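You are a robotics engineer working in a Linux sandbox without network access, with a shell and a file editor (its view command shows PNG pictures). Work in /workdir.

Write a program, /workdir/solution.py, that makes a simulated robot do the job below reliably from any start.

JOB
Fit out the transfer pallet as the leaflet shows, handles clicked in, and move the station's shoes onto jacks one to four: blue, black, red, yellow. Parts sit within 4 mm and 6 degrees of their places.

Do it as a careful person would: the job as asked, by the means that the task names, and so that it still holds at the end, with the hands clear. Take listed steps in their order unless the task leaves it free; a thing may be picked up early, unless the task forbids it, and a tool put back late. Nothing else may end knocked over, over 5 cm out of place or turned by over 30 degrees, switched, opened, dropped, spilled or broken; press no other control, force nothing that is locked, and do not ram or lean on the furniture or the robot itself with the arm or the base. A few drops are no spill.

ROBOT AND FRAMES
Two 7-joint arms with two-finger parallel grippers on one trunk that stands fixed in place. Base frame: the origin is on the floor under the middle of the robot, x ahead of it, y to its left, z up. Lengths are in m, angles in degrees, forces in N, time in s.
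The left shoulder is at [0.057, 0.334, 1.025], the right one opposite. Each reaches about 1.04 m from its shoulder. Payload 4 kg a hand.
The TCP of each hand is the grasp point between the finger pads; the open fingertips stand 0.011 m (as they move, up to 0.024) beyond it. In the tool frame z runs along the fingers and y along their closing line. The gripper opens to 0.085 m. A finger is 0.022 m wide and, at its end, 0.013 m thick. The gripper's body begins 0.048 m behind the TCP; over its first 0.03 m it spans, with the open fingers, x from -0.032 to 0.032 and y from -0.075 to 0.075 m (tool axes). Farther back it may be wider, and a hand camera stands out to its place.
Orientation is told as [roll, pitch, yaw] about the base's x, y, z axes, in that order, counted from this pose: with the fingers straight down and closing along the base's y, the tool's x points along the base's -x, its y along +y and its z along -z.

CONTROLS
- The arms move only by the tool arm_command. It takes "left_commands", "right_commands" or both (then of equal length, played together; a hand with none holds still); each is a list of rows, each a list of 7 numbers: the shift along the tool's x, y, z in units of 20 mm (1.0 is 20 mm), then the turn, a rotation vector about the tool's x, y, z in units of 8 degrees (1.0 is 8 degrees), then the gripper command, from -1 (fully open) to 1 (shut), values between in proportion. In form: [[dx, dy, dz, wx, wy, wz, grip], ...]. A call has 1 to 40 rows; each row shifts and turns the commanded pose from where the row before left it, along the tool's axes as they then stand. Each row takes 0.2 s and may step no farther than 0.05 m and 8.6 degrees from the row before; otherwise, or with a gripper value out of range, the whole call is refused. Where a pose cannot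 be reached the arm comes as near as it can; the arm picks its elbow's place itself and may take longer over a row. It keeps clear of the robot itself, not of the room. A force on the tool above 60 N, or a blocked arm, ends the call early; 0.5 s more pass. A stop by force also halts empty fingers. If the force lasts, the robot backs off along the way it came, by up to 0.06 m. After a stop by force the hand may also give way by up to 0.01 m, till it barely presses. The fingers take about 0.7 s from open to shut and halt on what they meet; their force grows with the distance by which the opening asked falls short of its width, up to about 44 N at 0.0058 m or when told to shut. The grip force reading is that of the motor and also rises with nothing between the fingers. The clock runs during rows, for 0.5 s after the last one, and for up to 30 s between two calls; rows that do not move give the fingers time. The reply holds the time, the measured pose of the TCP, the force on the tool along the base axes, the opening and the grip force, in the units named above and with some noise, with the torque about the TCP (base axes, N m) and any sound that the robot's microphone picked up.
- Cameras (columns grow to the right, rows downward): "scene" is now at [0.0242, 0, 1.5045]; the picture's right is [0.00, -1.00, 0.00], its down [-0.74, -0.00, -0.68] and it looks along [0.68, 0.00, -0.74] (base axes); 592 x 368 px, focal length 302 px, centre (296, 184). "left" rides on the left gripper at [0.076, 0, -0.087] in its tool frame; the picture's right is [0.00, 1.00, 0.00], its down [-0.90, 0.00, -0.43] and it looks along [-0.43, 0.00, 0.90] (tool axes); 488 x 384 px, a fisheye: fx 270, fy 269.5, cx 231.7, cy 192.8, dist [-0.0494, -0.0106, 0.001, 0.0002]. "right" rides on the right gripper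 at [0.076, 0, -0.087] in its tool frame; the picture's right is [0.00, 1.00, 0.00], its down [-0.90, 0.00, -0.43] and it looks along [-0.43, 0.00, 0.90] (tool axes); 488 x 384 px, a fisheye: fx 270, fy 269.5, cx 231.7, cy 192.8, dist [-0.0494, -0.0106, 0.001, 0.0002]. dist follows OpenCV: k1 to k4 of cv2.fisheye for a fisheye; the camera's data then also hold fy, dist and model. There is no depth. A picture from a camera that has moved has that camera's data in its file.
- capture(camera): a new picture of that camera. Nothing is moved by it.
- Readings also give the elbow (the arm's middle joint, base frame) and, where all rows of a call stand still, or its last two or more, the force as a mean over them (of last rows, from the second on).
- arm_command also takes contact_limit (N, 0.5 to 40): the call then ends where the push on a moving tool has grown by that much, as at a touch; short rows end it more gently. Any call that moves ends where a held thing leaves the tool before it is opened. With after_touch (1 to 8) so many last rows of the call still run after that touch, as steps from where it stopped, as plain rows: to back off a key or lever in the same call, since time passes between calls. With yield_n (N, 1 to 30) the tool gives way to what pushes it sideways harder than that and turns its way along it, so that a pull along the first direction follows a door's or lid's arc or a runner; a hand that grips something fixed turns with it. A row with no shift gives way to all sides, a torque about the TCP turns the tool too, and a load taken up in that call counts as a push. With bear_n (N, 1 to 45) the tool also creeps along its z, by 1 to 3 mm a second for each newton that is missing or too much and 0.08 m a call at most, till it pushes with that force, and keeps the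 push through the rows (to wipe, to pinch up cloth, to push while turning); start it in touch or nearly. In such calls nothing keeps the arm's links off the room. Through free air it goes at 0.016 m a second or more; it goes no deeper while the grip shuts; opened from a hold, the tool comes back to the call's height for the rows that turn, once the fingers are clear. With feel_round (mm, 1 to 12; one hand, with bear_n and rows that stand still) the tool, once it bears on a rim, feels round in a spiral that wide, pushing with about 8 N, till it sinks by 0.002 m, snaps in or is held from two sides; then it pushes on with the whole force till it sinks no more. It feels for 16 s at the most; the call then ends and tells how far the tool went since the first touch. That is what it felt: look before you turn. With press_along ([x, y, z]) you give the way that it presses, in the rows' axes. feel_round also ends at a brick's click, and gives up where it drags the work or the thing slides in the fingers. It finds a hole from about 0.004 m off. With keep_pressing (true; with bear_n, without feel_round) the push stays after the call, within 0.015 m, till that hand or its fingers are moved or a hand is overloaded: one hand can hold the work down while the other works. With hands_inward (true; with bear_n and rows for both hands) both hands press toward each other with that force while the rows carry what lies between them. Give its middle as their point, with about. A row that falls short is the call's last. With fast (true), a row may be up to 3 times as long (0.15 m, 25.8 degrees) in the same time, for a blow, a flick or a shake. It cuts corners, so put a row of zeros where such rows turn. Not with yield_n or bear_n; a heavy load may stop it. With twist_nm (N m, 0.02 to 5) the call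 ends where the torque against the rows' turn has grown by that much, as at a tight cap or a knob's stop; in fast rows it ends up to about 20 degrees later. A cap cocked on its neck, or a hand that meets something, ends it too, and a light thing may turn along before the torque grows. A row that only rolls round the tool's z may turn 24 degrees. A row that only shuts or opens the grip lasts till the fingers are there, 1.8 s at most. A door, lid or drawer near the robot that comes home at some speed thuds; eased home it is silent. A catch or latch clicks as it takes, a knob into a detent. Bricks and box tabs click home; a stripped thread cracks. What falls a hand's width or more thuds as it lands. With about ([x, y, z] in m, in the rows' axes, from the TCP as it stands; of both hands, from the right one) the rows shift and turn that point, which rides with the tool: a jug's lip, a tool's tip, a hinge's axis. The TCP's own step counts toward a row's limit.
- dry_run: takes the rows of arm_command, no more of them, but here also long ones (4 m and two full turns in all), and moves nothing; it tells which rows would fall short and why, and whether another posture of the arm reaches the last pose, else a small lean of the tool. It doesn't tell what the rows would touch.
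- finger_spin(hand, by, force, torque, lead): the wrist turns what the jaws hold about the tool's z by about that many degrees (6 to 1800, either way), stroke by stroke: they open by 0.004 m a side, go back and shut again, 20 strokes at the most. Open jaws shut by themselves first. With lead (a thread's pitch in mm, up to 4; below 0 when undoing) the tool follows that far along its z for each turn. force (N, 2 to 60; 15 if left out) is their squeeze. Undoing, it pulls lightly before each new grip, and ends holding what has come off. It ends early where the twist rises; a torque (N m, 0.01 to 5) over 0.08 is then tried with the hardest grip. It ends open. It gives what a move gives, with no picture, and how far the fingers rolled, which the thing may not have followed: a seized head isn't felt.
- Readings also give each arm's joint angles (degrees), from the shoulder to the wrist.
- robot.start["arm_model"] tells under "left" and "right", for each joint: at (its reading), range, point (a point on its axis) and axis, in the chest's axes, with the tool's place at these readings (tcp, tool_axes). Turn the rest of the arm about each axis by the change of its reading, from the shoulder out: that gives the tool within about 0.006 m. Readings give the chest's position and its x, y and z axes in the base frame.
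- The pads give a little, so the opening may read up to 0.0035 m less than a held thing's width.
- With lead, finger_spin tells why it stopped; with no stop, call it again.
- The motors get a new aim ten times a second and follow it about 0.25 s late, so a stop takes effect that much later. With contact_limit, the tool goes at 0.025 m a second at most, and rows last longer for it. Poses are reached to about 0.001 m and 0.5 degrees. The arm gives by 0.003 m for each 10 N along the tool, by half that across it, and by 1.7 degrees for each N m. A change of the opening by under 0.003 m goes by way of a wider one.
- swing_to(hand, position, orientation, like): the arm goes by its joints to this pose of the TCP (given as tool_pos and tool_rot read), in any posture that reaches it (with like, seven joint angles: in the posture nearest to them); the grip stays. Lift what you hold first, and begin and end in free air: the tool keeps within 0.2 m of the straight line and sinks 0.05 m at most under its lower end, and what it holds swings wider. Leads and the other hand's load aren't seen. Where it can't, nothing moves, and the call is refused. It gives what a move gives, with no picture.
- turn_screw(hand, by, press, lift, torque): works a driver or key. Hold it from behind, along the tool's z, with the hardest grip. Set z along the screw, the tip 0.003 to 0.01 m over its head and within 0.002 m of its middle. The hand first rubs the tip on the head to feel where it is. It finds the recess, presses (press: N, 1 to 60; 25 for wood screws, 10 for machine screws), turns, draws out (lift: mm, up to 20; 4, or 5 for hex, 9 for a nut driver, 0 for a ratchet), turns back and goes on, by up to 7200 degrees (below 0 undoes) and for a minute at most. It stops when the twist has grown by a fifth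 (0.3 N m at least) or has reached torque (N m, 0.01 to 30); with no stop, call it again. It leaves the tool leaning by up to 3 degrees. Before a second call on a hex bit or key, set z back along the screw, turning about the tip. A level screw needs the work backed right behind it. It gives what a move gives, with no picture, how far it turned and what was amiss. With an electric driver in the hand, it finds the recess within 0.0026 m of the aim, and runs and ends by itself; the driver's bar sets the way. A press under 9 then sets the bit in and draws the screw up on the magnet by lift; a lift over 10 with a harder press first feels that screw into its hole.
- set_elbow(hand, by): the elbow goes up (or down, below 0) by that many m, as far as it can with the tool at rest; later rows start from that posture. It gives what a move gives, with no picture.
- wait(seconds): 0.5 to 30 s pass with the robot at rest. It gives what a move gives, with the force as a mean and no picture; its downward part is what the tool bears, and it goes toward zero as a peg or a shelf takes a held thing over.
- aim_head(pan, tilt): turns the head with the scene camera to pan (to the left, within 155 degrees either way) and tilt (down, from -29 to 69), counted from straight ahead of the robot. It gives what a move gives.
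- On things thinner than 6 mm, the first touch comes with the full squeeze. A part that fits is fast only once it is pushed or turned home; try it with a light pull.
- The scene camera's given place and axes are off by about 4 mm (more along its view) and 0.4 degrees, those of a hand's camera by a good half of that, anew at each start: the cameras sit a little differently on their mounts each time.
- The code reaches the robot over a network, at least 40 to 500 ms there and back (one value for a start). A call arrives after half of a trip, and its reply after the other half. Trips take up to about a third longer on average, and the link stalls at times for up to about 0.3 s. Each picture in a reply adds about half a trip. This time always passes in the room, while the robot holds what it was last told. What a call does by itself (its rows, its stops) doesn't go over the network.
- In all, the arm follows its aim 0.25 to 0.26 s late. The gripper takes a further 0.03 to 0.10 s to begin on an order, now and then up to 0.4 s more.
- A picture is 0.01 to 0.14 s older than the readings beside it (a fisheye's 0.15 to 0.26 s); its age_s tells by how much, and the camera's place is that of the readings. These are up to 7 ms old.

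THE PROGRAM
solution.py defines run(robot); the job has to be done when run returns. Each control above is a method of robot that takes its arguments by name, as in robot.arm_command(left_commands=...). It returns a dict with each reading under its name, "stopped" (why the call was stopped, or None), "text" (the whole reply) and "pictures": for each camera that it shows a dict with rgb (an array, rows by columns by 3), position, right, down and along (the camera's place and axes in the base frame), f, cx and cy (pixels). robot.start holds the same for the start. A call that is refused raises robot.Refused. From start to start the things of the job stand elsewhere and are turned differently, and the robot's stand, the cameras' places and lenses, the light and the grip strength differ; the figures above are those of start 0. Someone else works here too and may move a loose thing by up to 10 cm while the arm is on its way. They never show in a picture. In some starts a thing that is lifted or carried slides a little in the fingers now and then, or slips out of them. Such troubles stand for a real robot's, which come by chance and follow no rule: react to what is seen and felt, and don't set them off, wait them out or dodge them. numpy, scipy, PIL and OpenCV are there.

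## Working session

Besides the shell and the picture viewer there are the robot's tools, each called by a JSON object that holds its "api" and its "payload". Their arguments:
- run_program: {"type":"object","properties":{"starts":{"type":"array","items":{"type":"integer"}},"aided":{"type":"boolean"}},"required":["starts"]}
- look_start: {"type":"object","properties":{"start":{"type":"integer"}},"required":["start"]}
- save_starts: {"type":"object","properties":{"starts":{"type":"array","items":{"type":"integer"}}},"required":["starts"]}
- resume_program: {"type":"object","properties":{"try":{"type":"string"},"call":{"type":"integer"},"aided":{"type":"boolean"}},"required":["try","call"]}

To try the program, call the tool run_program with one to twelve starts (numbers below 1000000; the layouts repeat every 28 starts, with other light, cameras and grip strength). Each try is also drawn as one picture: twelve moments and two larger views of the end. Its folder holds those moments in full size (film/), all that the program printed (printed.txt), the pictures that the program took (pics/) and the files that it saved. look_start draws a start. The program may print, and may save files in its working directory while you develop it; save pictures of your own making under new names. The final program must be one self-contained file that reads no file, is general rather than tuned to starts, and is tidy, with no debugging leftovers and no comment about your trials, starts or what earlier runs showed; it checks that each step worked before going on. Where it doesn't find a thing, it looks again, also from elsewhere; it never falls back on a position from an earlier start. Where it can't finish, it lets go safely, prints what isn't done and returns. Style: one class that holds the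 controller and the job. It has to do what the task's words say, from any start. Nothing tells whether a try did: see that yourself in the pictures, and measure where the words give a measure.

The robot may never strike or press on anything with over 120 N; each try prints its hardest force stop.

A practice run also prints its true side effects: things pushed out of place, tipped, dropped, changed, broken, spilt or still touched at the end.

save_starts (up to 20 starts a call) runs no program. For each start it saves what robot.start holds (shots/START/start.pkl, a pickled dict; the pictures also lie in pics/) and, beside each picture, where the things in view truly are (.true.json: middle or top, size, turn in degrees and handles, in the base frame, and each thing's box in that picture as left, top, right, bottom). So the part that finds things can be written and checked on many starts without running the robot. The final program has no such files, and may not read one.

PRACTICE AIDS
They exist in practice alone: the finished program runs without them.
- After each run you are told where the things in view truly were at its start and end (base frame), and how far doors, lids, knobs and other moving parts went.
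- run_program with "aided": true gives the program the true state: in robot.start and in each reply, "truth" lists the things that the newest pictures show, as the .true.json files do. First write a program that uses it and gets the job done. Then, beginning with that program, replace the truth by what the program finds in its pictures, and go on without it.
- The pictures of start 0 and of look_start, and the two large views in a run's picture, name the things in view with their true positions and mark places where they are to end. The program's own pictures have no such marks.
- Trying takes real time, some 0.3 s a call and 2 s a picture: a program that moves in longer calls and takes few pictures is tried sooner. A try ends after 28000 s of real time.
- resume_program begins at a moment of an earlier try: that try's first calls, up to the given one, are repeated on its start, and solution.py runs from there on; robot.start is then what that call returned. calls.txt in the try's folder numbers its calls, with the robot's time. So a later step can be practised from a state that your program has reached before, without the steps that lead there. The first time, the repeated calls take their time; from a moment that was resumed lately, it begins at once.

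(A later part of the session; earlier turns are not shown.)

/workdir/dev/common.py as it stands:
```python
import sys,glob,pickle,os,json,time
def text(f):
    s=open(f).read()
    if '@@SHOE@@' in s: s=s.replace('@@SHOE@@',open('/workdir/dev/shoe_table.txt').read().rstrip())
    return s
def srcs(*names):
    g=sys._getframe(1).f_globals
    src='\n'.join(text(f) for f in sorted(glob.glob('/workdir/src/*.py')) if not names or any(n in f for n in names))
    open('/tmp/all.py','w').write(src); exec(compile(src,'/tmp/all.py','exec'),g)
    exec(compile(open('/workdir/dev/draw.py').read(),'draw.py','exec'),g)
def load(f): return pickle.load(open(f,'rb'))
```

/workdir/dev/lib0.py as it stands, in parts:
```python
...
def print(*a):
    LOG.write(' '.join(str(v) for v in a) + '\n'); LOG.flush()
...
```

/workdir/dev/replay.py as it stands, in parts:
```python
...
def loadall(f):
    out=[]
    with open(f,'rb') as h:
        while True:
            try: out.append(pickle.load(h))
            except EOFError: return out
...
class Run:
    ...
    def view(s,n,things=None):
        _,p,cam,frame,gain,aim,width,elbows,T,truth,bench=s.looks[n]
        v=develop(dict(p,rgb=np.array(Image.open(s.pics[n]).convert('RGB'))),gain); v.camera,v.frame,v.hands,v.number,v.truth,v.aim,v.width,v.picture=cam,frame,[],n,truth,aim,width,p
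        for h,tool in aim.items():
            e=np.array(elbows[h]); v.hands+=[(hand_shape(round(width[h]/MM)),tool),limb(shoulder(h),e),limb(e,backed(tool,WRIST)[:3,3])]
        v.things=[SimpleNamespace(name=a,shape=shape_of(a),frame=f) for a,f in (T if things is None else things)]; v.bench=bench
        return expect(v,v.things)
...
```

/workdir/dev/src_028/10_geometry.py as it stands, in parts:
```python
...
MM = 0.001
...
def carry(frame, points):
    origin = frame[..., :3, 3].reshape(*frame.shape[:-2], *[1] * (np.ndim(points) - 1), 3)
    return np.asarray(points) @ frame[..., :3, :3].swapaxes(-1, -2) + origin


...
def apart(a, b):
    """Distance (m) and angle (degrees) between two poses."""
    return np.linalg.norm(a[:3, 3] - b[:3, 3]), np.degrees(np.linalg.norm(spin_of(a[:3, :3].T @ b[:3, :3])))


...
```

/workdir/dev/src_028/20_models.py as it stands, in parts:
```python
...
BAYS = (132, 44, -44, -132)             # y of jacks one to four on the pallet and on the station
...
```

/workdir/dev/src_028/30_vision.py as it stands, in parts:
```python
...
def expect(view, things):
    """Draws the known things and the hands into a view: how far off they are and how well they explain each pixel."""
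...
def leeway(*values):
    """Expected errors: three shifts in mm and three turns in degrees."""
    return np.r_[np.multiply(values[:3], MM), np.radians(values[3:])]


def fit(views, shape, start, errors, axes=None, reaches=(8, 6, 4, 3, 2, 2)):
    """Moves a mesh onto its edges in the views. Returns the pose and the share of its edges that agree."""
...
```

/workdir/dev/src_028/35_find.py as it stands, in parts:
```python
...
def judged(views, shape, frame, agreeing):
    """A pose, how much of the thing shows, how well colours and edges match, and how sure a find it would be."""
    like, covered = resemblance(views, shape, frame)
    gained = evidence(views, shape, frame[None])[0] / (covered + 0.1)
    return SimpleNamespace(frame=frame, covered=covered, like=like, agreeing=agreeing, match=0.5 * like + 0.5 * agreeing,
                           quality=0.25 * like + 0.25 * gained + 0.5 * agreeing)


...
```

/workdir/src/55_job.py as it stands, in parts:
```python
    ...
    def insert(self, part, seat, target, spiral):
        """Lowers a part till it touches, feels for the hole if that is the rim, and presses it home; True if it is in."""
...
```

View /workdir/runs/029_start233/film.png

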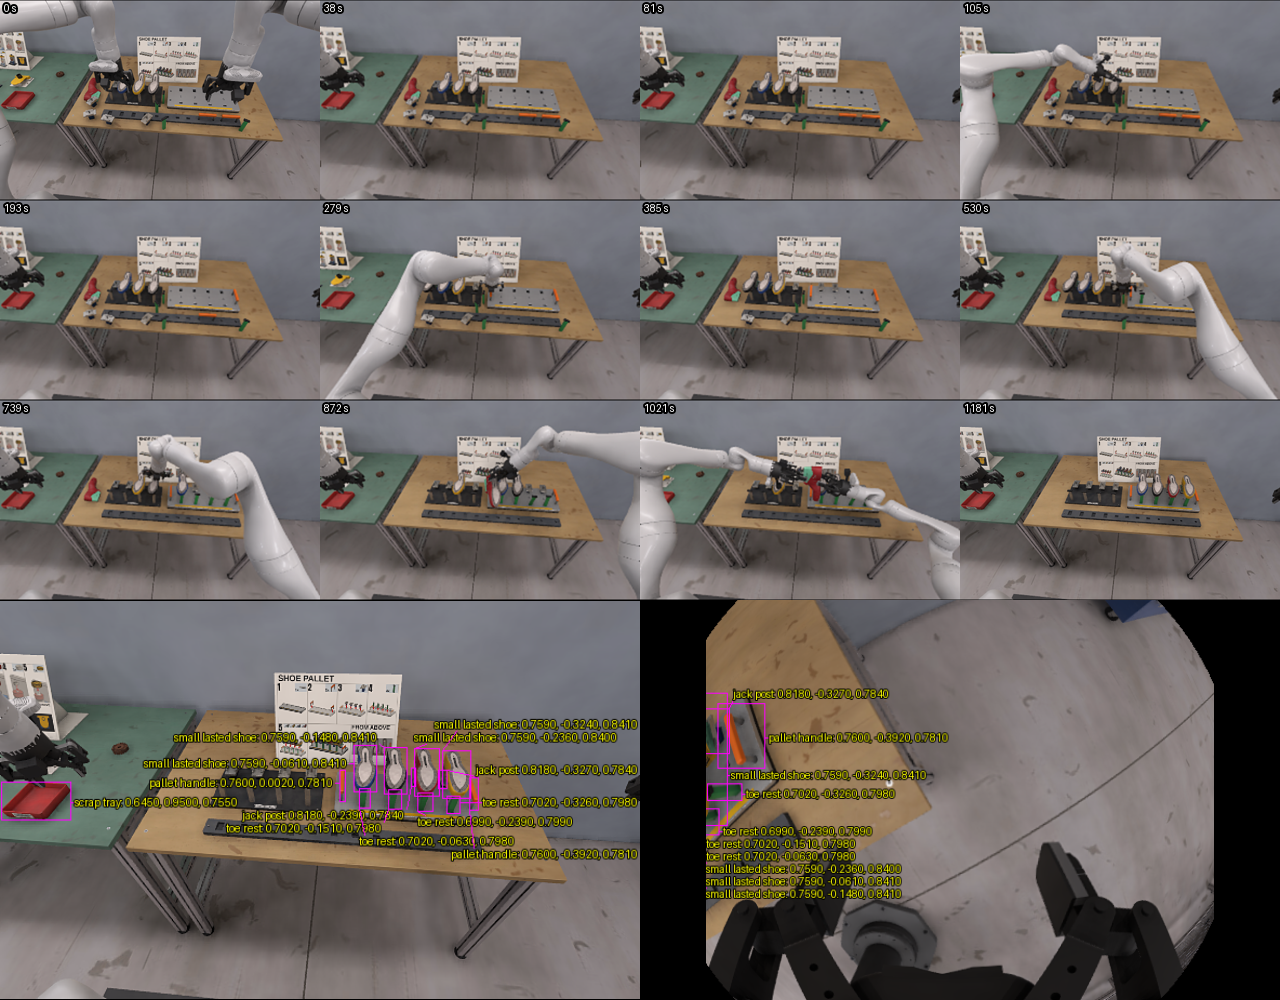

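```bash
cd /workdir; cp solution.py dev/solution_029.py; cp -r src dev/src_029; ls runs/029_start233 runs/029_start233/film; ls runs/029_start233/pics | tail -8; cat runs/029_start233/printed.txt; df -h /workdir | tail -1; cat dev/replay.py
```

```text
runs/029_start233:
calls.txt
film
film.png
pics
printed.txt
solution.py

runs/029_start233/film:
00_0s.png
01_38s.png
02_81s.png
03_105s.png
04_193s.png
05_279s.png
06_385s.png
07_530s.png
08_739s.png
09_872s.png
10_1021s.png
11_1181s.png
648_right.json
648_right.png
651_right.json
651_right.png
654_right.json
654_right.png
657_right.json
657_right.png
Setback: the red has slid in the fingers
The pallet is fitted out.
/dev/vda        252G  4.3G   77G   6% /
import sys; sys.path.insert(0,'/workdir/dev')
from common import *
srcs()
from PIL import Image
def loadall(f):
    out=[]
    with open(f,'rb') as h:
        while True:
            try: out.append(pickle.load(h))
            except EOFError: return out
def ypr(f): return Rotation.from_matrix(f[:3,:3]).as_euler('ZYX',degrees=True)
def delta(a,b,axes=None):
    R=np.eye(3) if axes is None else axes[:3,:3]
    return np.r_[(b-a)[:3,3]@R*1000,np.degrees(spin_of(b[:3,:3]@a[:3,:3].T))@R]
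class Run:
    def __init__(s,d):
        s.d=d if os.path.exists(d) else sorted(glob.glob('/workdir/runs/%s*'%d))[0]; L=loadall(s.d+'/looks.pkl'); s.looks={l[0]:l for l in L}
        byplace={}
        for f in sorted(glob.glob(s.d+'/pics/*.png'),key=lambda f:int(os.path.basename(f).split('_')[0])):
            byplace.setdefault(os.path.basename(f).split('_')[1][:-4],[]).append(int(os.path.basename(f).split('_')[0]))
        s.pics,off={},2
        for n,l in s.looks.items() if byplace else ():
            k=min(byplace[l[2]],key=lambda k:abs(k-n-off)+1000*(k==0)) if s.pics or n<100 else [k for k in byplace[l[2]] if k][0]
            off=k-n; s.pics[n]='%s/pics/%03d_%s.png'%(s.d,k,l[2])
        s.tracks={t[0]:t for t in loadall(s.d+'/tracks.pkl')}
    def view(s,n,things=None):
        _,p,cam,frame,gain,aim,width,elbows,T,truth,bench=s.looks[n]
        v=develop(dict(p,rgb=np.array(Image.open(s.pics[n]).convert('RGB'))),gain); v.camera,v.frame,v.hands,v.number,v.truth,v.aim,v.width,v.picture=cam,frame,[],n,truth,aim,width,p
        for h,tool in aim.items():
            e=np.array(elbows[h]); v.hands+=[(hand_shape(round(width[h]/MM)),tool),limb(shoulder(h),e),limb(e,backed(tool,WRIST)[:3,3])]
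        v.things=[SimpleNamespace(name=a,shape=shape_of(a),frame=f) for a,f in (T if things is None else things)]; v.bench=bench
        return expect(v,v.things)
    def track(s,n):
        _,name,start,errors,axes,result,T=s.tracks[n]; return s.view(n,T),shape_of(name),start,errors,axes,result
    def state(s,n):
        import zlib; return pickle.loads(zlib.decompress(open(s.d+'/state%04d.z'%n,'rb').read()))
def hand_outline(v,im,k):
    h=v.camera
    for f,half in zip(*hand_blocks(round(v.width[h]/MM))):
        if f[2,3]<-0.06: continue
        P=project(v,carry(v.aim[h]@f,np.array(list(product((-1,1),repeat=3)))*half))
        for a in range(8):
            for b in (1,2,4):
                if a&b: cv2.line(im,tuple(((P[a]+.5)*k-.5).astype(int)),tuple(((P[a-b]+.5)*k-.5).astype(int)),(255,80,80),1)
if __name__=='__main__':
    r=Run(sys.argv[1]); ims=[]
    for n in sys.argv[2:]:
        n=int(n)
        if n in r.tracks:
            v,shape,start,errors,axes,result=r.track(n); im=draw(v,shape,result,k=1.36,full=True)
        else:
            v=r.view(n); im=None
            for t in v.things: im=draw(v,t.shape,t.frame,k=1.36,full=True,im=im)
        cv2.putText(im,str(n),(10,25),0,0.8,(255,255,0),2); ims.append(im)
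    save(sheet(ims))
```

```bash
cd /workdir; cat > dev/t69.py <<'E'
import sys; sys.path.insert(0,'/workdir/dev')
from replay import *
# history of rests on the pallet
for d in sorted(glob.glob('/workdir/runs/02[2358]_*')):
    if not os.path.exists(d+'/looks.pkl'): continue
    L=loadall(d+'/looks.pkl')
    pal=[t['centre'] for l in L for t in (l[9] or []) if t['name']=='transfer pallet']
    if not pal: continue
    y0=pal[-1][1]; H={}
    for l in L:
        for t in l[9] or []:
            if t['name']=='toe rest':
                for k,y in enumerate(BAYS):
                    dd=(np.array(t['centre'])-(0.702,y0+y*MM,0.798))*1000
                    if np.linalg.norm(dd[:2])<10 and abs(dd[2])<2.6: H.setdefault(k,[]).append((l[0],tuple(np.round(dd).astype(int).tolist()),t.get('tilt')))
    out=[]
    for k in sorted(H):
        h=H[k]; ch=[h[0]]+[b for a,b in zip(h,h[1:]) if a[1:]!=b[1:]]
        if max(np.hypot(*c[1][:2]) for c in ch)>=2: out.append((k,ch))
    print(os.path.basename(d),[ (H[k][-1][1][:2],H[k][-1][2]) for k in sorted(H)])
    for o in out: print('     ',o)
E
python3 dev/t69.py 2>&1 | cut -c1-330
```

```text
022_start155 [((0, -1), 0), ((0, -1), 0), ((0, 0), 0), ((-1, 0), 0)]
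022_start157 []
022_start158 [((-1, 0), 0), ((0, 0), 0), ((1, 0), 0), ((0, -1), 0)]
      (0, [(418, (0, 0, 0), 0), (548, (0, -1, 0), 0), (826, (0, 0, 0), 0), (1092, (0, -5, 1), 6), (1167, (0, 0, 0), 0), (1205, (-1, 0, 0), 0)])
      (1, [(440, (0, 1, 0), 0), (532, (-1, 0, 0), 1), (548, (0, 0, 0), 0), (826, (0, -4, 1), 5), (895, (0, 0, 0), 0)])
022_start163 [((-1, 0), 0), ((-1, 1), 0), ((0, -1), 0), ((0, 0), 1)]
022_start164 [((-2, 0), 1), ((-1, -1), 0), ((0, 0), 1), ((0, 0), 0)]
      (0, [(360, (0, 0, 0), 0), (449, (-3, -6, 1), 9), (455, (-4, -5, 1), 9), (485, (-4, -4, 1), 8), (488, (-3, -4, 1), 8), (552, (-4, -3, 1), 7), (560, (-5, -3, 1), 8), (574, (-1, 1, 1), 3), (578, (-1, -1, 0), 0), (603, (-2, -1, 0), 0), (708, (-2, 0, 0), 1), (753, (-2, 2, 1), 3), (777, (-2, 1, 1), 2), (787, (-2, 0, 0), 0), (103
      (1, [(382, (0, -1, 0), 0), (563, (-1, -1, 0), 0), (657, (-1, -1, 0), 1), (708, (-5, 3, 1), 8), (747, (-5, 2, 1), 7), (753, (-5, -1, 1), 6), (787, (-2, -2, 1), 2), (790, (0, 0, 1), 2), (794, (-1, -1, 0), 0), (972, (0, -1, 0), 1), (1009, (-1, -1, 0), 0)])
      (2, [(405, (1, 0, 0), 0), (563, (0, 0, 0), 0), (703, (-9, -4, 1), 13), (708, (-5, -4, 1), 8), (747, (-5, -4, 1), 7), (753, (-5, -3, 1), 7), (787, (-5, 0, 1), 6), (1061, (-4, 0, 1), 5), (1073, (-1, 0, 0), 0), (1158, (0, 0, 0), 1)])
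022_start165 [((-4, 0), 6), ((-1, 0), 0), ((0, 0), 0), ((0, 0), 1)]
      (0, [(256, (-1, 0, 0), 0), (344, (-4, -3, 1), 8), (349, (-4, 0, 1), 6), (585, (-4, 0, 0), 6), (588, (-4, 0, 1), 6)])
022_start166 [((0, 0), 0), ((-1, -1), 0), ((0, 0), 0), ((-1, -1), 0)]
022_start181 [((0, 0), 0), ((-1, 0), 0), ((0, 1), 0), ((0, 1), 0)]
023_start157 [((-1, 0), 0), ((0, 0), 1), ((1, 0), 1), ((0, -1), 0)]
      (2, [(312, (0, -1, 0), 0), (441, (2, 0, 0), 2), (467, (1, 0, 0), 1)])
023_start200 []
023_start201 [((-1, 0), 0), ((0, 0), 0), ((-1, 0), 0), ((-1, 0), 1)]
023_start203 [((0, 0), 0), ((0, 1), 0), ((0, 0), 1), ((0, 1), 0)]
023_start204 [((1, 0), 1), ((-1, 0), 0), ((0, 0), 0), ((0, 1), 0)]
023_start205 [((1, 0), 2), ((0, 0), 0), ((0, 0), 0), ((0, 1), 0)]
      (0, [(342, (0, -1, 0), 0), (523, (2, -1, 0), 2), (625, (1, 0, 0), 2)])
023_start207 [((0, 0), 0), ((-1, 0), 0), ((0, 1), 0), ((0, -1), 0)]
023_start208 [((0, 1), 1), ((0, 0), 1), ((0, 1), 0), ((0, 0), 0)]
023_start210 [((0, 0), 0), ((-1, 0), 0), ((0, 1), 0), ((0, 0), 0)]
      (0, [(406, (0, 0, 0), 0), (1164, (2, 0, 1), 3), (1205, (0, 0, 0), 0)])
      (2, [(451, (0, 0, 0), 0), (1016, (2, 0, 0), 2), (1038, (1, 1, 0), 1), (1139, (0, 1, 0), 0), (1167, (0, 0, 0), 0), (1174, (0, 1, 0), 0)])
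      (3, [(473, (0, 0, 0), 0), (1045, (-2, 0, 0), 3), (1051, (0, 0, 0), 0)])
025_start211 [((-1, 0), 0), ((0, 0), 0), ((0, 1), 0), ((0, 0), 0)]
025_start212 [((-1, 1), 0), ((-1, 0), 0), ((0, 1), 1), ((0, 1), 0)]
025_start214 [((0, 0), 0), ((0, 0), 1), ((0, 1), 0), ((0, 1), 0)]
025_start215 [((0, 0), 0), ((0, 0), 1), ((0, 0), 0), ((0, 0), 1)]
025_start216 [((0, -1), 0), ((2, 0), 3), ((0, 0), 0), ((0, 0), 0)]
      (1, [(377, (0, 0, 0), 0), (486, (3, 0, 1), 4), (542, (3, 0, 0), 4), (595, (2, 0, 0), 3)])
025_start217 [((0, 0), 0), ((-1, 0), 0), ((1, 0), 1), ((0, 0), 0)]
      (0, [(357, (0, 0, 0), 0), (452, (1, 0, 0), 2), (707, (1, 0, 0), 1), (808, (0, 0, 0), 1), (867, (-2, -5, 1), 7), (935, (-2, -5, 1), 8), (942, (-3, -5, 1), 8), (1055, (-3, -5, 1), 9), (1203, (-4, -5, 1), 9), (1305, (0, 0, 0), 0), (1361, (1, 0, 0), 1), (1416, (1, 0, 0), 0), (1478, (0, 0, 0), 0)])
      (2, [(403, (0, 0, 0), 0), (867, (-1, 3, 1), 4), (935, (-1, 3, 1), 5), (942, (-1, 3, 1), 4), (1171, (-1, 1, 1), 3), (1174, (0, 0, 0), 0), (1454, (1, 0, 0), 1)])
025_start218 [((0, 0), 0), ((0, 0), 0), ((0, 0), 1)]
025_start219 [((-1, 0), 0), ((0, 0), 0), ((0, -1), 0), ((-1, 0), 0)]
025_start220 [((0, 0), 0), ((0, 0), 1), ((-1, 0), 0), ((0, 1), 0)]
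025_start221 [((0, 0), 1), ((0, -1), 1), ((0, 0), 0), ((1, 0), 1)]
028_start222 [((-1, 0), 0), ((-1, 0), 0), ((0, 0), 0), ((0, 0), 0)]
      (1, [(289, (-2, 0, 1), 3), (316, (0, 0, 0), 0), (596, (-1, 0, 0), 0)])
028_start223 [((-1, 0), 0), ((0, 0), 0), ((0, -1), 0), ((0, 1), 1)]
028_start224 [((0, -1), 0), ((0, 0), 0), ((0, 1), 0), ((0, 1), 1)]
028_start225 [((-1, 1), 0), ((0, 0), 0), ((0, 0), 0), ((0, 0), 1)]
028_start226 [((0, 1), 0), ((0, 1), 0), ((0, 1), 0), ((0, 0), 0)]
028_start227 [((0, 0), 0), ((-1, 0), 0), ((0, 0), 0), ((0, 0), 0)]
028_start228 [((0, 0), 0), ((1, 0), 1), ((1, 0), 1), ((0, 0), 0)]
028_start229 [((1, 0), 0), ((1, 0), 1), ((0, 0), 0), ((0, 1), 0)]
      (0, [(326, (0, 0, 0), 0), (636, (-2, 0, 1), 3), (639, (0, 0, 0), 0), (660, (-3, -1, 1), 4), (663, (0, 0, 0), 0), (731, (1, 0, 0), 1), (877, (1, 0, 0), 0)])
028_start230 [((0, 0), 0), ((0, 0), 0), ((1, 0), 0), ((0, 0), 0)]
      (3, [(368, (0, 4, 1), 5), (380, (0, 0, 0), 0)])
028_start231 [((1, 0), 1), ((0, 0), 0), ((0, 1), 0), ((0, 0), 0)]
```

```bash
cd /workdir; show(){ awk -v a=$2 -v b=$3 '{ if (match($0,/#[0-9]+/)) n=substr($0,RSTART+1,RLENGTH-1)+0; if (n>=a && n<=b) print }' runs/$1/log.txt | cut -c1-200; echo; }; show 025_start216 470 487; show 023_start157 425 442; show 023_start205 505 524; show 028_start229 615 664; sed -n 80,200p dev/trace.py
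```

```text
    #472 sight_load -> hold vs grip [0.9 0.5 -2.8][1.6 -4 -0.1] T[0.4 -2.5 2.9] y178 t1 
    refit pallet None [-0.6 -0.6 -0.1][0 0 -0.2]
    follow black pic 475 m0.62 l0.64 c0.5 pads [-0.8 -0.9 -2.3][0.8 -1.7 0.5] 
    #475 sight_load -> hold vs grip [2 -0.4 -5][1.8 -5.8 0.9] T[-0.2 -1.2 5.2] y178 t4 
    refit pallet None [-0.4 0 -0.1][0 0 0.2]
#475 t1022 deliver black
  #475 t1022 set_down cost 2.2 pallet [818 -101 799][0 0 0] tilt 46 az 8 str 1.6
    follow black pic 478 m0.64 l0.68 c0.4 pads [0.2 -0.2 0][0.3 0.1 0.2] 
    #478 sight_load -> hold vs grip [2 -0.4 -5][1.8 -5.8 0.9] T[-0.2 -1.8 5] y179 t6 
    refit pallet None [0.4 -1.2 0][0 0 0]
      #479 right n30 STOP [786.1 -103.8 893.2] F[-1 -0.9 -0.7] w43.1 3
      #480 arm_command ! the right tool went since the first touch: [-0.0025, -0.0008, -0.0141] / stopped in row 1 (right hand): it sank and bears again, or is held from two sides; the commanded pose 
      #480 right n1 STOP [783.1 -105.3 879.7] F[1.6 0.4 -0.8] w43.1 
    #482 insert -> True [-8.3 1.3 0.3][0.9 4.5 -0.1] (14s)
#486 t1048 fetch red [817 417 784][0 0 0] cost 7.8 left at [-26 -1 56] z [0.3 0 -0.9] y [0.1 -1 0] w 43 o 68 tilt 20 az 3 str 0.0
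    track red pic 491 m0.77 l0.90 c0.8 base [1.4 0.6 0][0 0 0.2] T[0.4 0.4 -1] y180 t0
    follow red pic 495 m0.52 l0.54 c0.5 pads [0 -1.3 0][0 0 1.3] 
    follow red pic 499 m0.46 l0.46 c0.5 pads [0 -0.1 0][0 0 0.1] 

    #427 attach -> grip force 23.0 width 43.6 bar 0.43 
    follow red pic 430 m0.58 l0.52 c0.5 pads [0.5 -2.2 1.1][3.3 0.8 0.1] 
    #430 sight_load -> hold vs grip [0.3 0.5 -0.3][-0.4 -0.1 0.2] T[0.9 -1 1] y-179 t1 
#430 t893 deliver red
  #430 t893 set_down cost 0.3 pallet [817 -240 799][0 0 0] tilt 31 az 16 str 0.1
    follow red pic 433 m0.58 l0.52 c0.5 pads [0.3 -0.8 0.6][1.1 0.6 0.1] 
    #433 sight_load -> hold vs grip [0.3 0.5 -0.3][-0.4 -0.1 0.2] T[0.1 -0.1 0.4] y-180 t0 
    refit pallet None [-0.7 1 -0.1][0 0 0]
      #434 right n32 STOP [778.1 -240.7 891.9] F[0.1 -0.1 -2.1] w43.6 3
      #435 arm_command ! the right tool went since the first touch: [0.0003, -0.004, -0.0166] / stopped in row 1 (right hand): it sank and bears again, or is held from two sides; the commanded pose is
      #435 right n1 STOP [778.4 -244.4 874] F[0.9 -0.6 -1.1] w43.6 
    #437 insert -> True [-3.9 -1.9 -1.5][0.6 1.4 0] (22s)
#441 t926 fetch yellow [818 191 785][0 0 0] cost 4.0 right at [-20 -1 67] z [0.6 0.1 -0.8] y [0.1 -1 -0.1] w 41 o 68 tilt 41 az 12 str 1.1
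    track yellow pic 445 m0.78 l0.85 c0.8 base [-0.2 0.4 0][0 0 0.3] T[0.8 0.1 -0.3] y180 t0
    follow yellow pic 449 m0.63 l0.74 c0.5 pads [0 -1.7 0][0 0 1.5] 
    follow yellow pic 453 m0.49 l0.61 c0.5 pads [0 -0.5 0][0 0 0.5] 

    #510 attach -> grip force 27.6 width 42.9 bar 0.43 
    follow blue pic 513 m0.55 l0.51 c0.5 pads [0.3 0 0.3][0.2 0.5 -0.2] 
    #513 sight_load -> hold vs grip [0.1 -0.5 -0.2][-0.2 -0.2 0.4] T[1 -0.3 1.3] y-180 t1 
#513 t1055 deliver blue
  #513 t1055 set_down cost 0.9 pallet [818 -65 800][0 0 0] tilt 30 az 4 str 0.8
    follow blue pic 516 m0.55 l0.52 c0.5 pads [0.2 0 0.3][0.2 0.7 -0.3] 
    #516 sight_load -> hold vs grip [0.1 -0.5 -0.2][-0.2 -0.2 0.4] T[0.5 0.9 1] y-179 t1 
    refit pallet None [-0.6 1.5 0.2][0 0 0.1]
      #517 left n31 STOP [776.6 -66.1 880.1] F[0.4 0.4 -1.1] w42.9 3
    #519 insert -> True [-0.2 -0.8 -1.7][-0.1 0 0] (12s)
#523 t1075 fetch black [816 367 786][0 0 0] cost 5.5 left at [-26 -1 56] z [0.3 0 -0.9] y [0.1 -1 0] w 43 o 68 tilt 20 az 4 str 0.0
    track black pic 526 m0.78 l0.90 c0.9 base [1.4 1.6 0][0 0 -0.7] T[0 0.3 0.6] y179 t0
    follow black pic 530 m0.60 l0.56 c0.5 pads [0 -1 0][0 0 0.9] 
    follow black pic 534 m0.55 l0.50 c0.5 pads [0 0.3 0][0 0 -0.3] 

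    #624 attach -> grip force 21.5 width 43.8 bar 0.38 
    follow blue pic 629 m0.54 l0.47 c0.5 pads [-1.5 0.7 4.1][0.7 5 -1.2] 
    #629 sight_load -> hold vs grip [-0.5 1.3 3.8][-0.6 4.9 -1.6] T[1.7 -3 1.2] y141 t47 
#629 t1428 deliver blue
  #629 t1428 set_down cost 0.1 pallet [819 -164 798][0 0 0] tilt 25 az 5 str 0.0
    follow blue pic 632 m0.48 l0.42 c0.5 pads [0.3 0.1 0.5][0 0.5 -0.1] 
    #632 sight_load -> hold vs grip [-0.5 1.3 3.8][-0.6 4.9 -1.6] T[0.1 0.5 3] y-180 t1 
    refit pallet None [-1.5 0.8 0.4][0 0 -0.1]
      #633 right n30 STOP [785.8 -163.9 896.9] F[-0.5 0.6 -1.7] w43.7 3
      #634 arm_command ! the right tool went since the first touch: [-0.0049, 0.0022, -0.002]
    follow blue pic 636 m0.50 l0.41 c0.5 pads [5.1 -0.3 6.9][-0.3 10.1 0.3] 
    #636 sight_load -> hold vs grip [1.2 1.1 12.2][-1.2 15 -1.5] T[2 1 2.5] y179 t11 UNSURE 
    #636 insert -> False [10.1 2.3 22.6][-0.2 -10.1 -0.7] (19s)
    follow blue pic 639 m0.52 l0.43 c0.5 pads [0.9 0.1 0.9][-0.2 1.5 0] 
    #639 sight_load -> hold vs grip [1.6 1.2 13.4][-1.4 16.5 -1.5] T[1.6 0 1.8] y179 t12 UNSURE 
  SETBACK the blue has slid in the fingers
#639 t1459 deliver blue
  #639 t1459 inspect blue
    track blue pic 644+647+650+652 m0.67 l0.73 c2.5 pads [0.9 0.3 2.4][-0.7 0.7 0.6] 
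    track blue pic 644+647+650+652 m0.67 l0.73 c2.5 pads [0.9 0.3 2.4][-0.7 0.7 0.6] 
    #652 measure_load -> True hold vs grip [0.8 1.5 15.8][-2.3 17.1 -1.6] T[1.4 0.6 0.9] y-128 t27 bar 0.41 (16s)
  #652 t1480 set_down cost 3.6 pallet [819 -164 798][0 0 0] tilt 13 az 15 str 0.4
    follow blue pic 656 m0.54 l0.46 c0.5 pads [0.4 0 0.8][-0.1 1.2 0] 
    #656 sight_load -> hold vs grip [1 1.5 16.6][-2.4 18.4 -1.6] T[0.7 0.7 0.8] y-180 t2 
    refit pallet None [-0.4 -0.4 0.1][0 0 -0.1]
      #657 right n32 STOP [786.8 -164.6 899.9] F[0.1 -1.2 -1.2] w43.0 3
      #658 arm_command ! the right tool went since the first touch: [-0.0021, -0.0046, -0.0011]
    follow blue pic 660 m0.55 l0.53 c0.6 pads [4 -0.1 5.2][-0.3 7.9 0.3] 
    #660 sight_load -> hold vs grip [3.9 1.4 22.5][-3 26.2 -1.3] T[0.4 0.1 1.6] y179 t11 
    #660 insert -> False [8.7 -3.4 20.4][0 -8 -1.1] (19s)
    follow blue pic 663 m0.54 l0.53 c0.6 pads [3.2 0.2 3.6][-0.3 5.8 -0.1] 
    #663 sight_load -> hold vs grip [6.3 1.5 26.7][-3.2 32 -1.3] T[1.3 0.6 2] y179 t16 
    refit pallet None [1.7 0.4 0.3][0 0 0.1]
      #664 arm_command ! right hand out of reach, approached as far as the arm can: row 2 (row 2: joint 4 at its end (1 is at the shoulder); short by 0.003 m and 4.0 degrees)
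      #664 right n3 STOP [785.9 -168.1 915.2] F[-0.5 0.3 -3] w43.0 
    follow blue pic 666 m0.58 l0.63 c0.8 pads [4.3 0 5][-0.2 7.6 0] 

track, follow = logged(track, 'track'), logged(follow, 'follow')


def truth_of(name, mid):
    T = [t for t in JOB.robot.truth or [] if kind_of(name) in t['name']]
    if not T:
        return ''
    t = min(T, key=lambda t: np.linalg.norm(mid[:3, 3] - t['centre']))
    return 'T%s y%g t%s' % (vec((mid[:3, 3] - t['centre']) * 1000), t['yaw'], t['tilt'])


TRACKS, LOOKS = open('tracks.pkl', 'wb'), open('looks.pkl', 'wb')


def wrap(name, describe=None, result=None, indent=1):
    plain = getattr(Job, name)

    def method(self, *a, **k):
        if describe:
            log('  ' * indent + '#%d t%.0f' % (self.robot.n, self.robot.t), name, describe(self, *a, **k))
        T = time.time()
        try:
            r = plain(self, *a, **k)
        except RuntimeError as e:
            if indent == 0:
                log('  SETBACK', e)
                SETBACKS.append(e)
                if len(SETBACKS) > MOST_SETBACKS_DEV:
                    raise KeyboardInterrupt
            raise
        if result:
            log('  ' * indent + '#%d' % self.robot.n, name, '->', result(self, r, *a, **k), '(%.0fs)' % (time.time() - T) if time.time() - T > 3 else '')
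        return r
    setattr(Job, name, method)


def tooldesc(hand, tool):
    z = tool[:3, 2]
    return 'tilt %.0f az %.0f str %.1f' % (np.degrees(np.arccos(np.clip(-z[2], -1, 1))), np.degrees(np.arctan2(z[1], z[0])), strain(hand, tool))


def gdesc(g):
    return 'at %s z %s y %s w %.0f o %.0f' % (vec(carry(g.frame, (0, 0, fingertip(g.width))) * 1000, 0), vec(g.frame[:3, 2]), vec(g.frame[:3, 1]), g.width * 1000, g.opening * 1000)


def senddesc(s, r, hand, poses, **k):
    return '%s n%d %s %s F%s w%.1f %s' % (hand, len(poses), 'ok' if r else 'STOP', vec(s.measured(hand)[:3, 3] * 1000, 1), vec(s.force(hand)), s.width(hand) * 1000, k.get('contact_limit', ''))


def snapshot(s):
    state = {k: v for k, v in vars(s).items() if k not in ('robot', 'reply', 'parts', 'fixtures')}
    state['parts'] = [{k: (getattr(v, 'warp', None) if k == 'seeming' else v) for k, v in vars(p).items() if k != 'shape'} for p in s.parts]
    state['fixtures'] = {n: {k: v for k, v in vars(f).items() if k != 'shape'} for n, f in s.fixtures.items()}
    state['inland'] = s.inland.astype(np.float16)
    state['n'] = s.robot.n
    open('state%04d.z' % s.robot.n, 'wb').write(zlib.compress(pickle.dumps(state)))


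step0, look0 = Job.step, Job.look


def step(s):
    for p in s.parts:
        if DROP and p.frame is None and 0 < p.searches < MOST_SEARCHES and len(FLOOR.get(p.kind, [])) > sum(q.searches >= MOST_SEARCHES for q in s.lost(p.kind)):
            p.searches = MOST_SEARCHES
    snapshot(s)
    if STOP_AFTER and s.robot.n > STOP_AFTER:
        raise KeyboardInterrupt
    return step0(s)


def look(s, camera):
    v = look0(s, camera)
    v.number = s.robot.n
    pickle.dump((v.number, {k: x for k, x in s.robot.pic.items() if k != 'rgb'}, camera, v.frame, v.gain, dict(s.aim), {h: s.width(h) for h in HANDS},
                 {h: s.reply[h + '_elbow'] for h in HANDS}, [(nameof(t.shape), t.frame) for t in s.things()], s.robot.truth, s.bench), LOOKS); LOOKS.flush()
    return v


Job.step, Job.look = step, look
VERBOSE = False
send0 = Job.send


DROP = 0
LUCK = np.random.default_rng()


def send(s, hand, poses, **k):
    if s.load(hand) and len(poses) > 9 and not k and np.ptp(poses[:, :2, 3], axis=0).max() > 0.08 and LUCK.random() < DROP * (2 if s.load(hand).kind == 'shoe' else 1):
        cut = LUCK.integers(2, len(poses) - 1)
        send0(s, hand, poses[:cut])
        log('  #%d INJECT' % s.robot.n, show(s.load(hand).frame))
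        rows = [[0] * 6 + [max(-1, 1 - 2 * (s.width(hand) + 0.014) / WIDEST)]] * 3 + [[0] * 6 + [1]] * 2
        s.take(s.robot.arm_command(**{hand + '_commands': rows}))
        s.feel_load(hand)
        poses = poses[cut:]
    r = send0(s, hand, poses, **k)
    if VERBOSE or not r:
        log('      #%d' % s.robot.n, senddesc(s, r, hand, poses, **k))
    return r


Job.send = send
wrap('unwind', lambda s, hand: '%s %s' % (hand, s.reply[hand + '_joint angles']), lambda s, r, hand: s.reply[hand + '_joint angles'], 2)
wrap('sight_load', None, lambda s, r, p: 'hold vs grip ' + delta(inverse(p.grip) @ pose(p.shape.middle), p.hold @ pose(p.shape.middle)) + ' ' + truth_of(p.name, p.frame @ pose(p.shape.middle)) + ' UNSURE' * bool(p.unsure), 2)
wrap('survey', lambda s: '', lambda s, r: '\n' + '\n'.join('     %s %s' % (nameof(t.shape), show(t.frame)) for t in s.things()), 0)
wrap('fetch', lambda s, p, plan: '%s %s cost %.1f ' % (p.name, show(p.frame), plan.cost) + ('%s %s %s' % (plan.hand, gdesc(plan.grip), tooldesc(plan.hand, p.frame @ plan.grip.frame)) if np.isfinite(plan.cost) else ''), None, 0)
wrap('deliver', lambda s, p: p.name, None, 0)
wrap('search', lambda s, p: p.name, lambda s, r, p: ' '.join(q.name for q in s.parts if q.frame is None) + '| ' + (show(p.frame) if p.frame is not None else ''), 0)
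wrap('check', lambda s: '', None, 0)
wrap('hand_over', lambda s, p, plan: 'cost %.1f %s' % (plan.cost, gdesc(plan.taking)))
wrap('set_down', lambda s, p, plan: 'cost %.1f %s %s %s' % (plan.cost, plan.target.base, show(plan.target.frame), tooldesc(p.hand, plan.target.frame @ inverse(p.hold))))
wrap('insert', None, lambda s, r, p, seat, *a: '%s %s' % (r, delta(seat, p.frame)), 2)
wrap('lose', lambda s, p: '%s %s' % (p.name, show(p.frame) if p.frame is not None else ''), None, 2)
wrap('abandon', lambda s, p: p.name)
wrap('let_go', lambda s, p: p.name, None, 2)
wrap('inspect', lambda s, p: p.name)
wrap('measure_load', None, lambda s, r, p: '%s hold vs grip %s %s bar %.2f' % (r, delta(inverse(p.grip) @ pose(p.shape.middle), p.hold @ pose(p.shape.middle)), truth_of(p.name, p.frame @ pose(p.shape.middle)), p.bar), 2)
wrap('press', lambda s, p: p.name, lambda s, r, p: p.clicked, 0)
wrap('push', lambda s, p, plan: '%s %s cost %.1f at %s %s %s' % (p.name, vec(plan.way * 1000, 0), plan.cost, vec(carry(plan.tool, (0, 0, 0.025)) * 1000, 0), plan.hand, tooldesc(plan.hand, plan.tool)))
```

```bash
cd /workdir; cat > dev/t70.py <<'E'
import sys; sys.path.insert(0,'/workdir/dev')
from replay import *
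import re
E=[]
for d in sorted(glob.glob('/workdir/runs/02[2358]_*')):
    if not os.path.exists(d+'/looks.pkl'): continue
    log=open(d+'/log.txt').read()
    m=re.findall(r'#(\d+) t\d+ check',log)
    if not m: continue
    r=Run(d)
    if not r.pics: continue
    ns=[k for k in sorted(r.looks) if k>int(m[-1])][:4]
    V=[r.view(n) for n in ns]
    things=V[-1].things
    truth=[t for v in V for t in v.truth if t['name']=='toe rest']
    out=[]
    for t in things:
        if t.name!='rest': continue
        for v in V: expect(v,[x for x in things if x is not t])
        s=judged(V,t.shape,*fit(V,t.shape,t.frame,leeway(0.7,0.7,0.01,4,4,1),t.frame,reaches=(8,6,4,3,2,2)))
        mid=carry(s.frame,t.shape.middle); mid0=carry(t.frame,t.shape.middle)
        T=min(truth,key=lambda x:np.linalg.norm(mid-x['centre']))
        e=(mid-T['centre'])[:2]*1000; E.append(e)
        out.append('m%.2f c%.1f fit %s t%.1f true %s t%s |'%(s.match,s.covered,np.round((mid-mid0)[:2]*1000,1),apart(s.frame,t.frame)[1],np.round((T['centre']-mid0)[:2]*1000,1),T['tilt']))
    print(os.path.basename(d),*out)
E=np.array(E); print(E.mean(0),E.std(0),np.abs(E).max(0))
E
python3 dev/t70.py 2>&1 | cut -c1-300
```

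```text
022_start163 m0.58 c0.4 fit [-0.6  0.4] t0.8 true [-0.8  0.4] t0 | m0.62 c0.5 fit [-0.4  0.8] t0.9 true [-0.9  1.4] t0 | m0.65 c0.4 fit [0.3 0.5] t0.9 true [-0.  -0.6] t0 | m0.03 c0.0 fit [-0.2  0. ] t0.2 true [-0.1  0.4] t1 |
022_start164 m0.73 c1.1 fit [0.7 0.8] t1.0 true [1.5 0.8] t1 | m0.71 c1.0 fit [-0.5  1.8] t1.4 true [0.2 0.8] t1 | m0.57 c0.1 fit [1.3 0.4] t1.4 true [1.2 0.8] t0 | m0.71 c1.8 fit [ 0.3 -0.3] t0.8 true [ 0.9 -0.2] t0 |
022_start165 m0.43 c0.3 fit [0.9 0.2] t0.9 true [ 0.9 -0. ] t1 | m0.66 c0.7 fit [ 0.4 -0.2] t0.5 true [ 0.5 -0. ] t0 | m0.54 c0.3 fit [-0.8 -0.6] t0.9 true [-0.8 -0. ] t0 | m0.45 c0.5 fit [-4.4 -0.2] t4.9 true [-4.2 -0. ] t6 |
022_start166 m0.62 c0.3 fit [-0.8  0.8] t1.5 true [-0.3 -1.3] t0 | m0.52 c0.3 fit [ 0.7 -1.1] t1.2 true [ 0.3 -1.3] t0 | m0.59 c0.6 fit [0.7 0.1] t0.6 true [ 1.  -0.3] t0 | m0.62 c0.3 fit [-0.4 -0.7] t0.6 true [ 0.4 -0.3] t0 |
022_start181 m0.32 c0.0 fit [ 0.4 -0.2] t0.5 true [ 1.3 -0. ] t0 | m0.54 c0.5 fit [ 1.  -1.3] t1.9 true [ 1.1 -1. ] t0 | m0.69 c0.4 fit [ 0.5 -1.3] t1.5 true [ 0.2 -1. ] t0 | m0.60 c0.5 fit [ 0.6 -0.2] t0.7 true [ 1.2 -0. ] t0 |
023_start157 m0.68 c0.1 fit [ 0.7 -1.6] t1.9 true [ 1.8 -2.1] t0 | m0.36 c0.5 fit [-0.2 -0.8] t1.3 true [ 0.2 -1.1] t0 | m0.53 c0.6 fit [ 0.7 -1.4] t1.6 true [ 1.4 -1.1] t1 | m0.21 c0.1 fit [ 0.7 -0.7] t1.1 true [ 2.6 -1.1] t1 |
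023_start201 m0.80 c0.7 fit [-2.1 -0.4] t1.0 true [-1.7 -0.2] t0 | m0.52 c0.1 fit [-0.6  0.4] t0.8 true [-1.9 -0.2] t1 | m0.70 c0.5 fit [-1.2 -0.6] t0.6 true [-0.4 -0.2] t0 | m0.63 c0.5 fit [-0.7 -0.6] t0.8 true [-1.2 -0.2] t0 |
023_start203 m0.58 c0.7 fit [ 1. -0.] t0.5 true [ 0.6 -0.9] t1 | m0.24 c0.1 fit [-0.8 -0.1] t0.9 true [0.5 0.1] t0 | m0.60 c0.5 fit [ 0.8 -0. ] t1.1 true [0.6 0.1] t0 | m0.46 c0.2 fit [0.5 0.4] t0.6 true [ 0.7 -0.9] t0 |
023_start204 m0.64 c0.3 fit [-1.3 -2.3] t3.0 true [ 0.1 -0. ] t0 | m0.56 c0.3 fit [1.2 0.5] t1.6 true [1.6 1. ] t0 | m0.52 c0.3 fit [ 0.5 -0.5] t0.8 true [ 1.9 -0. ] t1 | m0.71 c0.7 fit [0.3 1. ] t0.7 true [ 1.4 -0. ] t0 |
023_start205 m0.74 c0.3 fit [1.5 0.5] t1.0 true [1.2 0.8] t0 | m0.67 c0.4 fit [ 2.1 -0.1] t2.0 true [ 1.5 -0.2] t2 | m0.59 c0.6 fit [-0.2 -0.3] t0.5 true [ 0.7 -0.2] t0 | m0.72 c0.3 fit [ 1.7 -0.3] t1.6 true [ 0.9 -0.2] t0 |
023_start207 m0.62 c0.4 fit [-0.5  0.5] t0.7 true [-0.8  0.1] t0 | m0.76 c0.5 fit [0.2 1.1] t1.2 true [0.2 1.1] t0 | m0.51 c0.1 fit [ 0.7 -0.5] t1.0 true [ 0.2 -0.9] t0 | m0.25 c0.2 fit [ 0.1 -1.6] t1.7 true [0.2 0.1] t0 |
023_start208 m0.65 c0.5 fit [ 1.2 -0.2] t1.9 true [-0.1 -0.6] t1 | m0.75 c0.3 fit [0.1 0.4] t0.6 true [0.3 0.4] t0 | m0.48 c0.1 fit [ 1.3 -0.8] t1.6 true [ 0.8 -0.6] t0 | m0.63 c0.3 fit [ 1.2 -0.7] t1.6 true [-0.5  0.4] t1 |
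023_start210 m0.51 c0.4 fit [ 0.4 -0.7] t1.0 true [-0.6 -0.6] t0 | m0.58 c0.5 fit [0.6 0. ] t0.5 true [0.6 0.4] t0 | m0.53 c0.4 fit [-0.4  0.5] t1.7 true [ 0.8 -0.6] t0 | m0.60 c1.0 fit [ 1.  -1.3] t2.0 true [ 1.8 -1.7] t0 |
025_start211 m0.43 c0.0 fit [-0.1 -0. ] t0.1 true [ 1.6 -0.8] t0 | m0.77 c0.6 fit [ 0.5 -0.6] t0.9 true [ 1.1 -0.8] t0 | m0.73 c0.8 fit [ 1.1 -0.5] t0.7 true [1.3 0.2] t0 | m0.72 c0.2 fit [-1.  -1.1] t0.9 true [-0.2 -0.8] t0 |
025_start212 m0.68 c0.7 fit [-0.9 -0.7] t0.8 true [-0.  -0.3] t1 | m0.58 c0.0 fit [ 0.3 -0.2] t0.3 true [ 0.2 -0.3] t0 | m0.46 c0.3 fit [-1.5 -0.4] t1.2 true [-1.4 -0.3] t0 | m0.31 c0.3 fit [-0.6  0.8] t1.1 true [-1.2 -1.3] t0 |
025_start214 m0.46 c0.3 fit [0.6 0.9] t1.3 true [0.3 0.6] t0 | m0.65 c0.3 fit [0.4 0.2] t0.6 true [0.1 0.6] t0 | m0.40 c0.2 fit [ 0.4 -0.5] t0.7 true [-0.4 -0.4] t0 | m0.58 c0.5 fit [-0.2 -0.4] t0.4 true [-0.2 -0.4] t1 |
025_start215 m0.47 c0.5 fit [-0.1 -0.4] t0.8 true [-0.1 -0.3] t0 | m0.29 c0.0 fit [-0.8 -0.1] t0.9 true [-0.1 -0.3] t1 | m0.05 c0.0 fit [-0.3 -0.1] t0.4 true [-0.1 -0.3] t0 | m0.61 c0.8 fit [-0.4 -0.4] t0.7 true [-0.1 -0.3] t1 |
025_start216 m0.65 c0.3 fit [1.  1.2] t1.4 true [0.6 1.1] t0 | m0.67 c0.8 fit [-0.   0.7] t1.1 true [0.6 1.1] t0 | m0.47 c0.4 fit [3.  0.4] t3.5 true [2.5 1.1] t3 | m0.61 c0.4 fit [-0.2  0.2] t0.4 true [0.4 0.1] t0 |
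025_start217 m0.65 c0.8 fit [ 0.4 -0.2] t0.9 true [1.4 0. ] t1 | m0.37 c0.2 fit [-0.2 -1.3] t1.5 true [ 0.6 -1. ] t0 | m0.36 c0.0 fit [-0.1 -0. ] t0.2 true [-0.2 -2. ] t0 | m0.70 c0.5 fit [-0.3 -0.9] t0.8 true [-0.8 -1. ] t0 |
025_start218 m0.54 c0.4 fit [-0.5  0.5] t0.7 true [-0.3  0.8] t0 | m0.50 c0.3 fit [-0.1  0.6] t0.7 true [-0.3  0.8] t1 | m0.66 c0.2 fit [-0.2 -0.5] t0.9 true [-0.4  0.8] t0 |
025_start219 m0.58 c0.5 fit [-0.5 -0.3] t0.4 true [ 0.8 -0.3] t0 | m0.50 c0.3 fit [0.1 0.9] t0.9 true [-0.2 -0.3] t0 | m0.06 c0.0 fit [-1.4 -0.1] t1.6 true [-0.3 -0.3] t0 | m0.71 c0.9 fit [-1.3 -1.2] t0.7 true [ 0.7 -1.3] t0 |
025_start220 m0.70 c0.8 fit [0.6 0.9] t1.1 true [0.3 0.8] t0 | m0.57 c0.6 fit [ 1.1 -0.6] t1.4 true [1.3 0.8] t1 | m0.38 c0.3 fit [ 0.4 -0.2] t0.5 true [1.4 0.8] t0 | m0.61 c0.0 fit [0.6 0.9] t1.2 true [1.3 1.8] t0 |
025_start221 m0.00 c0.0 fit [ 0. -0.] t0.0 true [ 1.4 -0.6] t1 | m0.55 c0.3 fit [-0.6 -0.4] t0.7 true [ 0.4 -0.6] t0 | m0.70 c0.4 fit [ 0.1 -0.6] t1.0 true [ 0.3 -1.6] t1 | m0.60 c0.3 fit [ 0.2 -0.8] t1.0 true [ 0.2 -0.6] t1 |
028_start222 m0.58 c0.7 fit [-0.8 -0.2] t0.7 true [-0.8 -0.1] t0 | m0.21 c0.0 fit [ 0.5 -0.2] t0.6 true [ 0.8 -0.1] t0 | m0.47 c0.3 fit [-0.2 -0.5] t0.5 true [ 0.5 -0.1] t0 | m0.31 c0.1 fit [ 1.  -1.9] t2.4 true [-1.1 -0.1] t0 |
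028_start223 m0.65 c0.2 fit [ 0.  -0.1] t0.2 true [0.4 0.1] t0 | m0.77 c0.2 fit [0.6 1.6] t1.9 true [0.7 1.1] t1 | m0.75 c0.6 fit [ 0.7 -0.1] t0.8 true [ 0.5 -0.9] t0 | m0.58 c0.4 fit [-0.3  0.3] t0.3 true [-0.8  0.1] t0 |
028_start224 m0.61 c0.3 fit [1.3 4.9] t5.8 true [-0.1  1.1] t1 | m0.82 c0.5 fit [ 0.5 -0.3] t0.8 true [-0.3 -0.9] t0 | m0.67 c0.3 fit [0.7 0.1] t0.4 true [-0.2  1.1] t0 | m0.80 c0.5 fit [ 1.1 -1.1] t1.7 true [-0.2  0.1] t0 |
028_start225 m0.80 c0.8 fit [-0.1  0.1] t1.1 true [0.  0.5] t0 | m0.55 c0.3 fit [-0.3  0.3] t0.6 true [-1.   1.5] t0 | m0.80 c0.4 fit [-0.1  0.2] t0.2 true [-0.   0.5] t0 | m0.52 c0.1 fit [-0.3 -0. ] t0.5 true [0.1 0.5] t1 |
028_start226 m0.61 c0.6 fit [-0.4 -0.1] t0.4 true [0.1 0.3] t0 | m0.50 c0.4 fit [-1.  -2.2] t2.8 true [0.3 0.3] t0 | m0.69 c0.1 fit [ 0.4 -2. ] t2.3 true [ 0.4 -0.7] t0 | m0.51 c0.2 fit [ 0.4 -0.2] t0.5 true [0.  0.3] t0 |
028_start227 m0.58 c0.3 fit [0.8 0.1] t0.7 true [ 0.9 -0.1] t0 | m0.69 c0.4 fit [ 0.1 -0.3] t0.5 true [ 0.9 -0.1] t0 | m0.73 c0.6 fit [-0.8 -0.5] t0.6 true [-0.1 -0.1] t0 | m0.62 c0.2 fit [0.2 0.3] t0.3 true [ 0.9 -0.1] t0 |
028_start228 m0.66 c0.5 fit [ 1.5 -0.8] t2.0 true [ 1.8 -0.6] t1 | m0.53 c0.3 fit [ 1.8 -1.6] t2.7 true [ 1.7 -0.6] t1 | m0.45 c0.2 fit [ 0.6 -1. ] t1.2 true [ 0.7 -0.6] t0 | m0.60 c0.4 fit [-0.1 -0.9] t0.9 true [ 0.8 -0.6] t0 |
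028_start229 m0.69 c0.6 fit [ 1.1 -0.9] t1.5 true [ 1.1 -0.9] t1 | m0.20 c0.2 fit [-1.2  0.2] t1.4 true [0.5 0.1] t0 | m0.52 c0.9 fit [-0.3  0.1] t0.5 true [ 0.3 -0.9] t0 | m0.51 c0.4 fit [ 1.  -0.8] t1.5 true [ 0.9 -0.9] t0 |
028_start230 m0.67 c0.7 fit [-0.1 -0.2] t0.6 true [ 1.4 -0.6] t0 | m0.50 c0.1 fit [0.3 0.2] t0.4 true [ 1.2 -0.6] t0 | m0.51 c0.2 fit [ 2.4 -0.8] t2.8 true [ 1.9 -0.6] t0 | m0.45 c0.3 fit [ 0.7 -0.5] t1.1 true [ 2.7 -0.6] t0 |
028_start231 m0.65 c0.6 fit [0.8 0.4] t0.5 true [1.6 1.7] t0 | m0.46 c0.0 fit [-0.2 -0. ] t0.2 true [1.7 0.7] t0 | m0.78 c0.4 fit [ 1.2 -0.8] t1.5 true [1.5 0.7] t0 | m0.51 c0.2 fit [2.1 1.2] t2.6 true [2.4 0.7] t1 |
[-0.23 -0.06] [0.76 0.8 ] [2.08 3.84]
```

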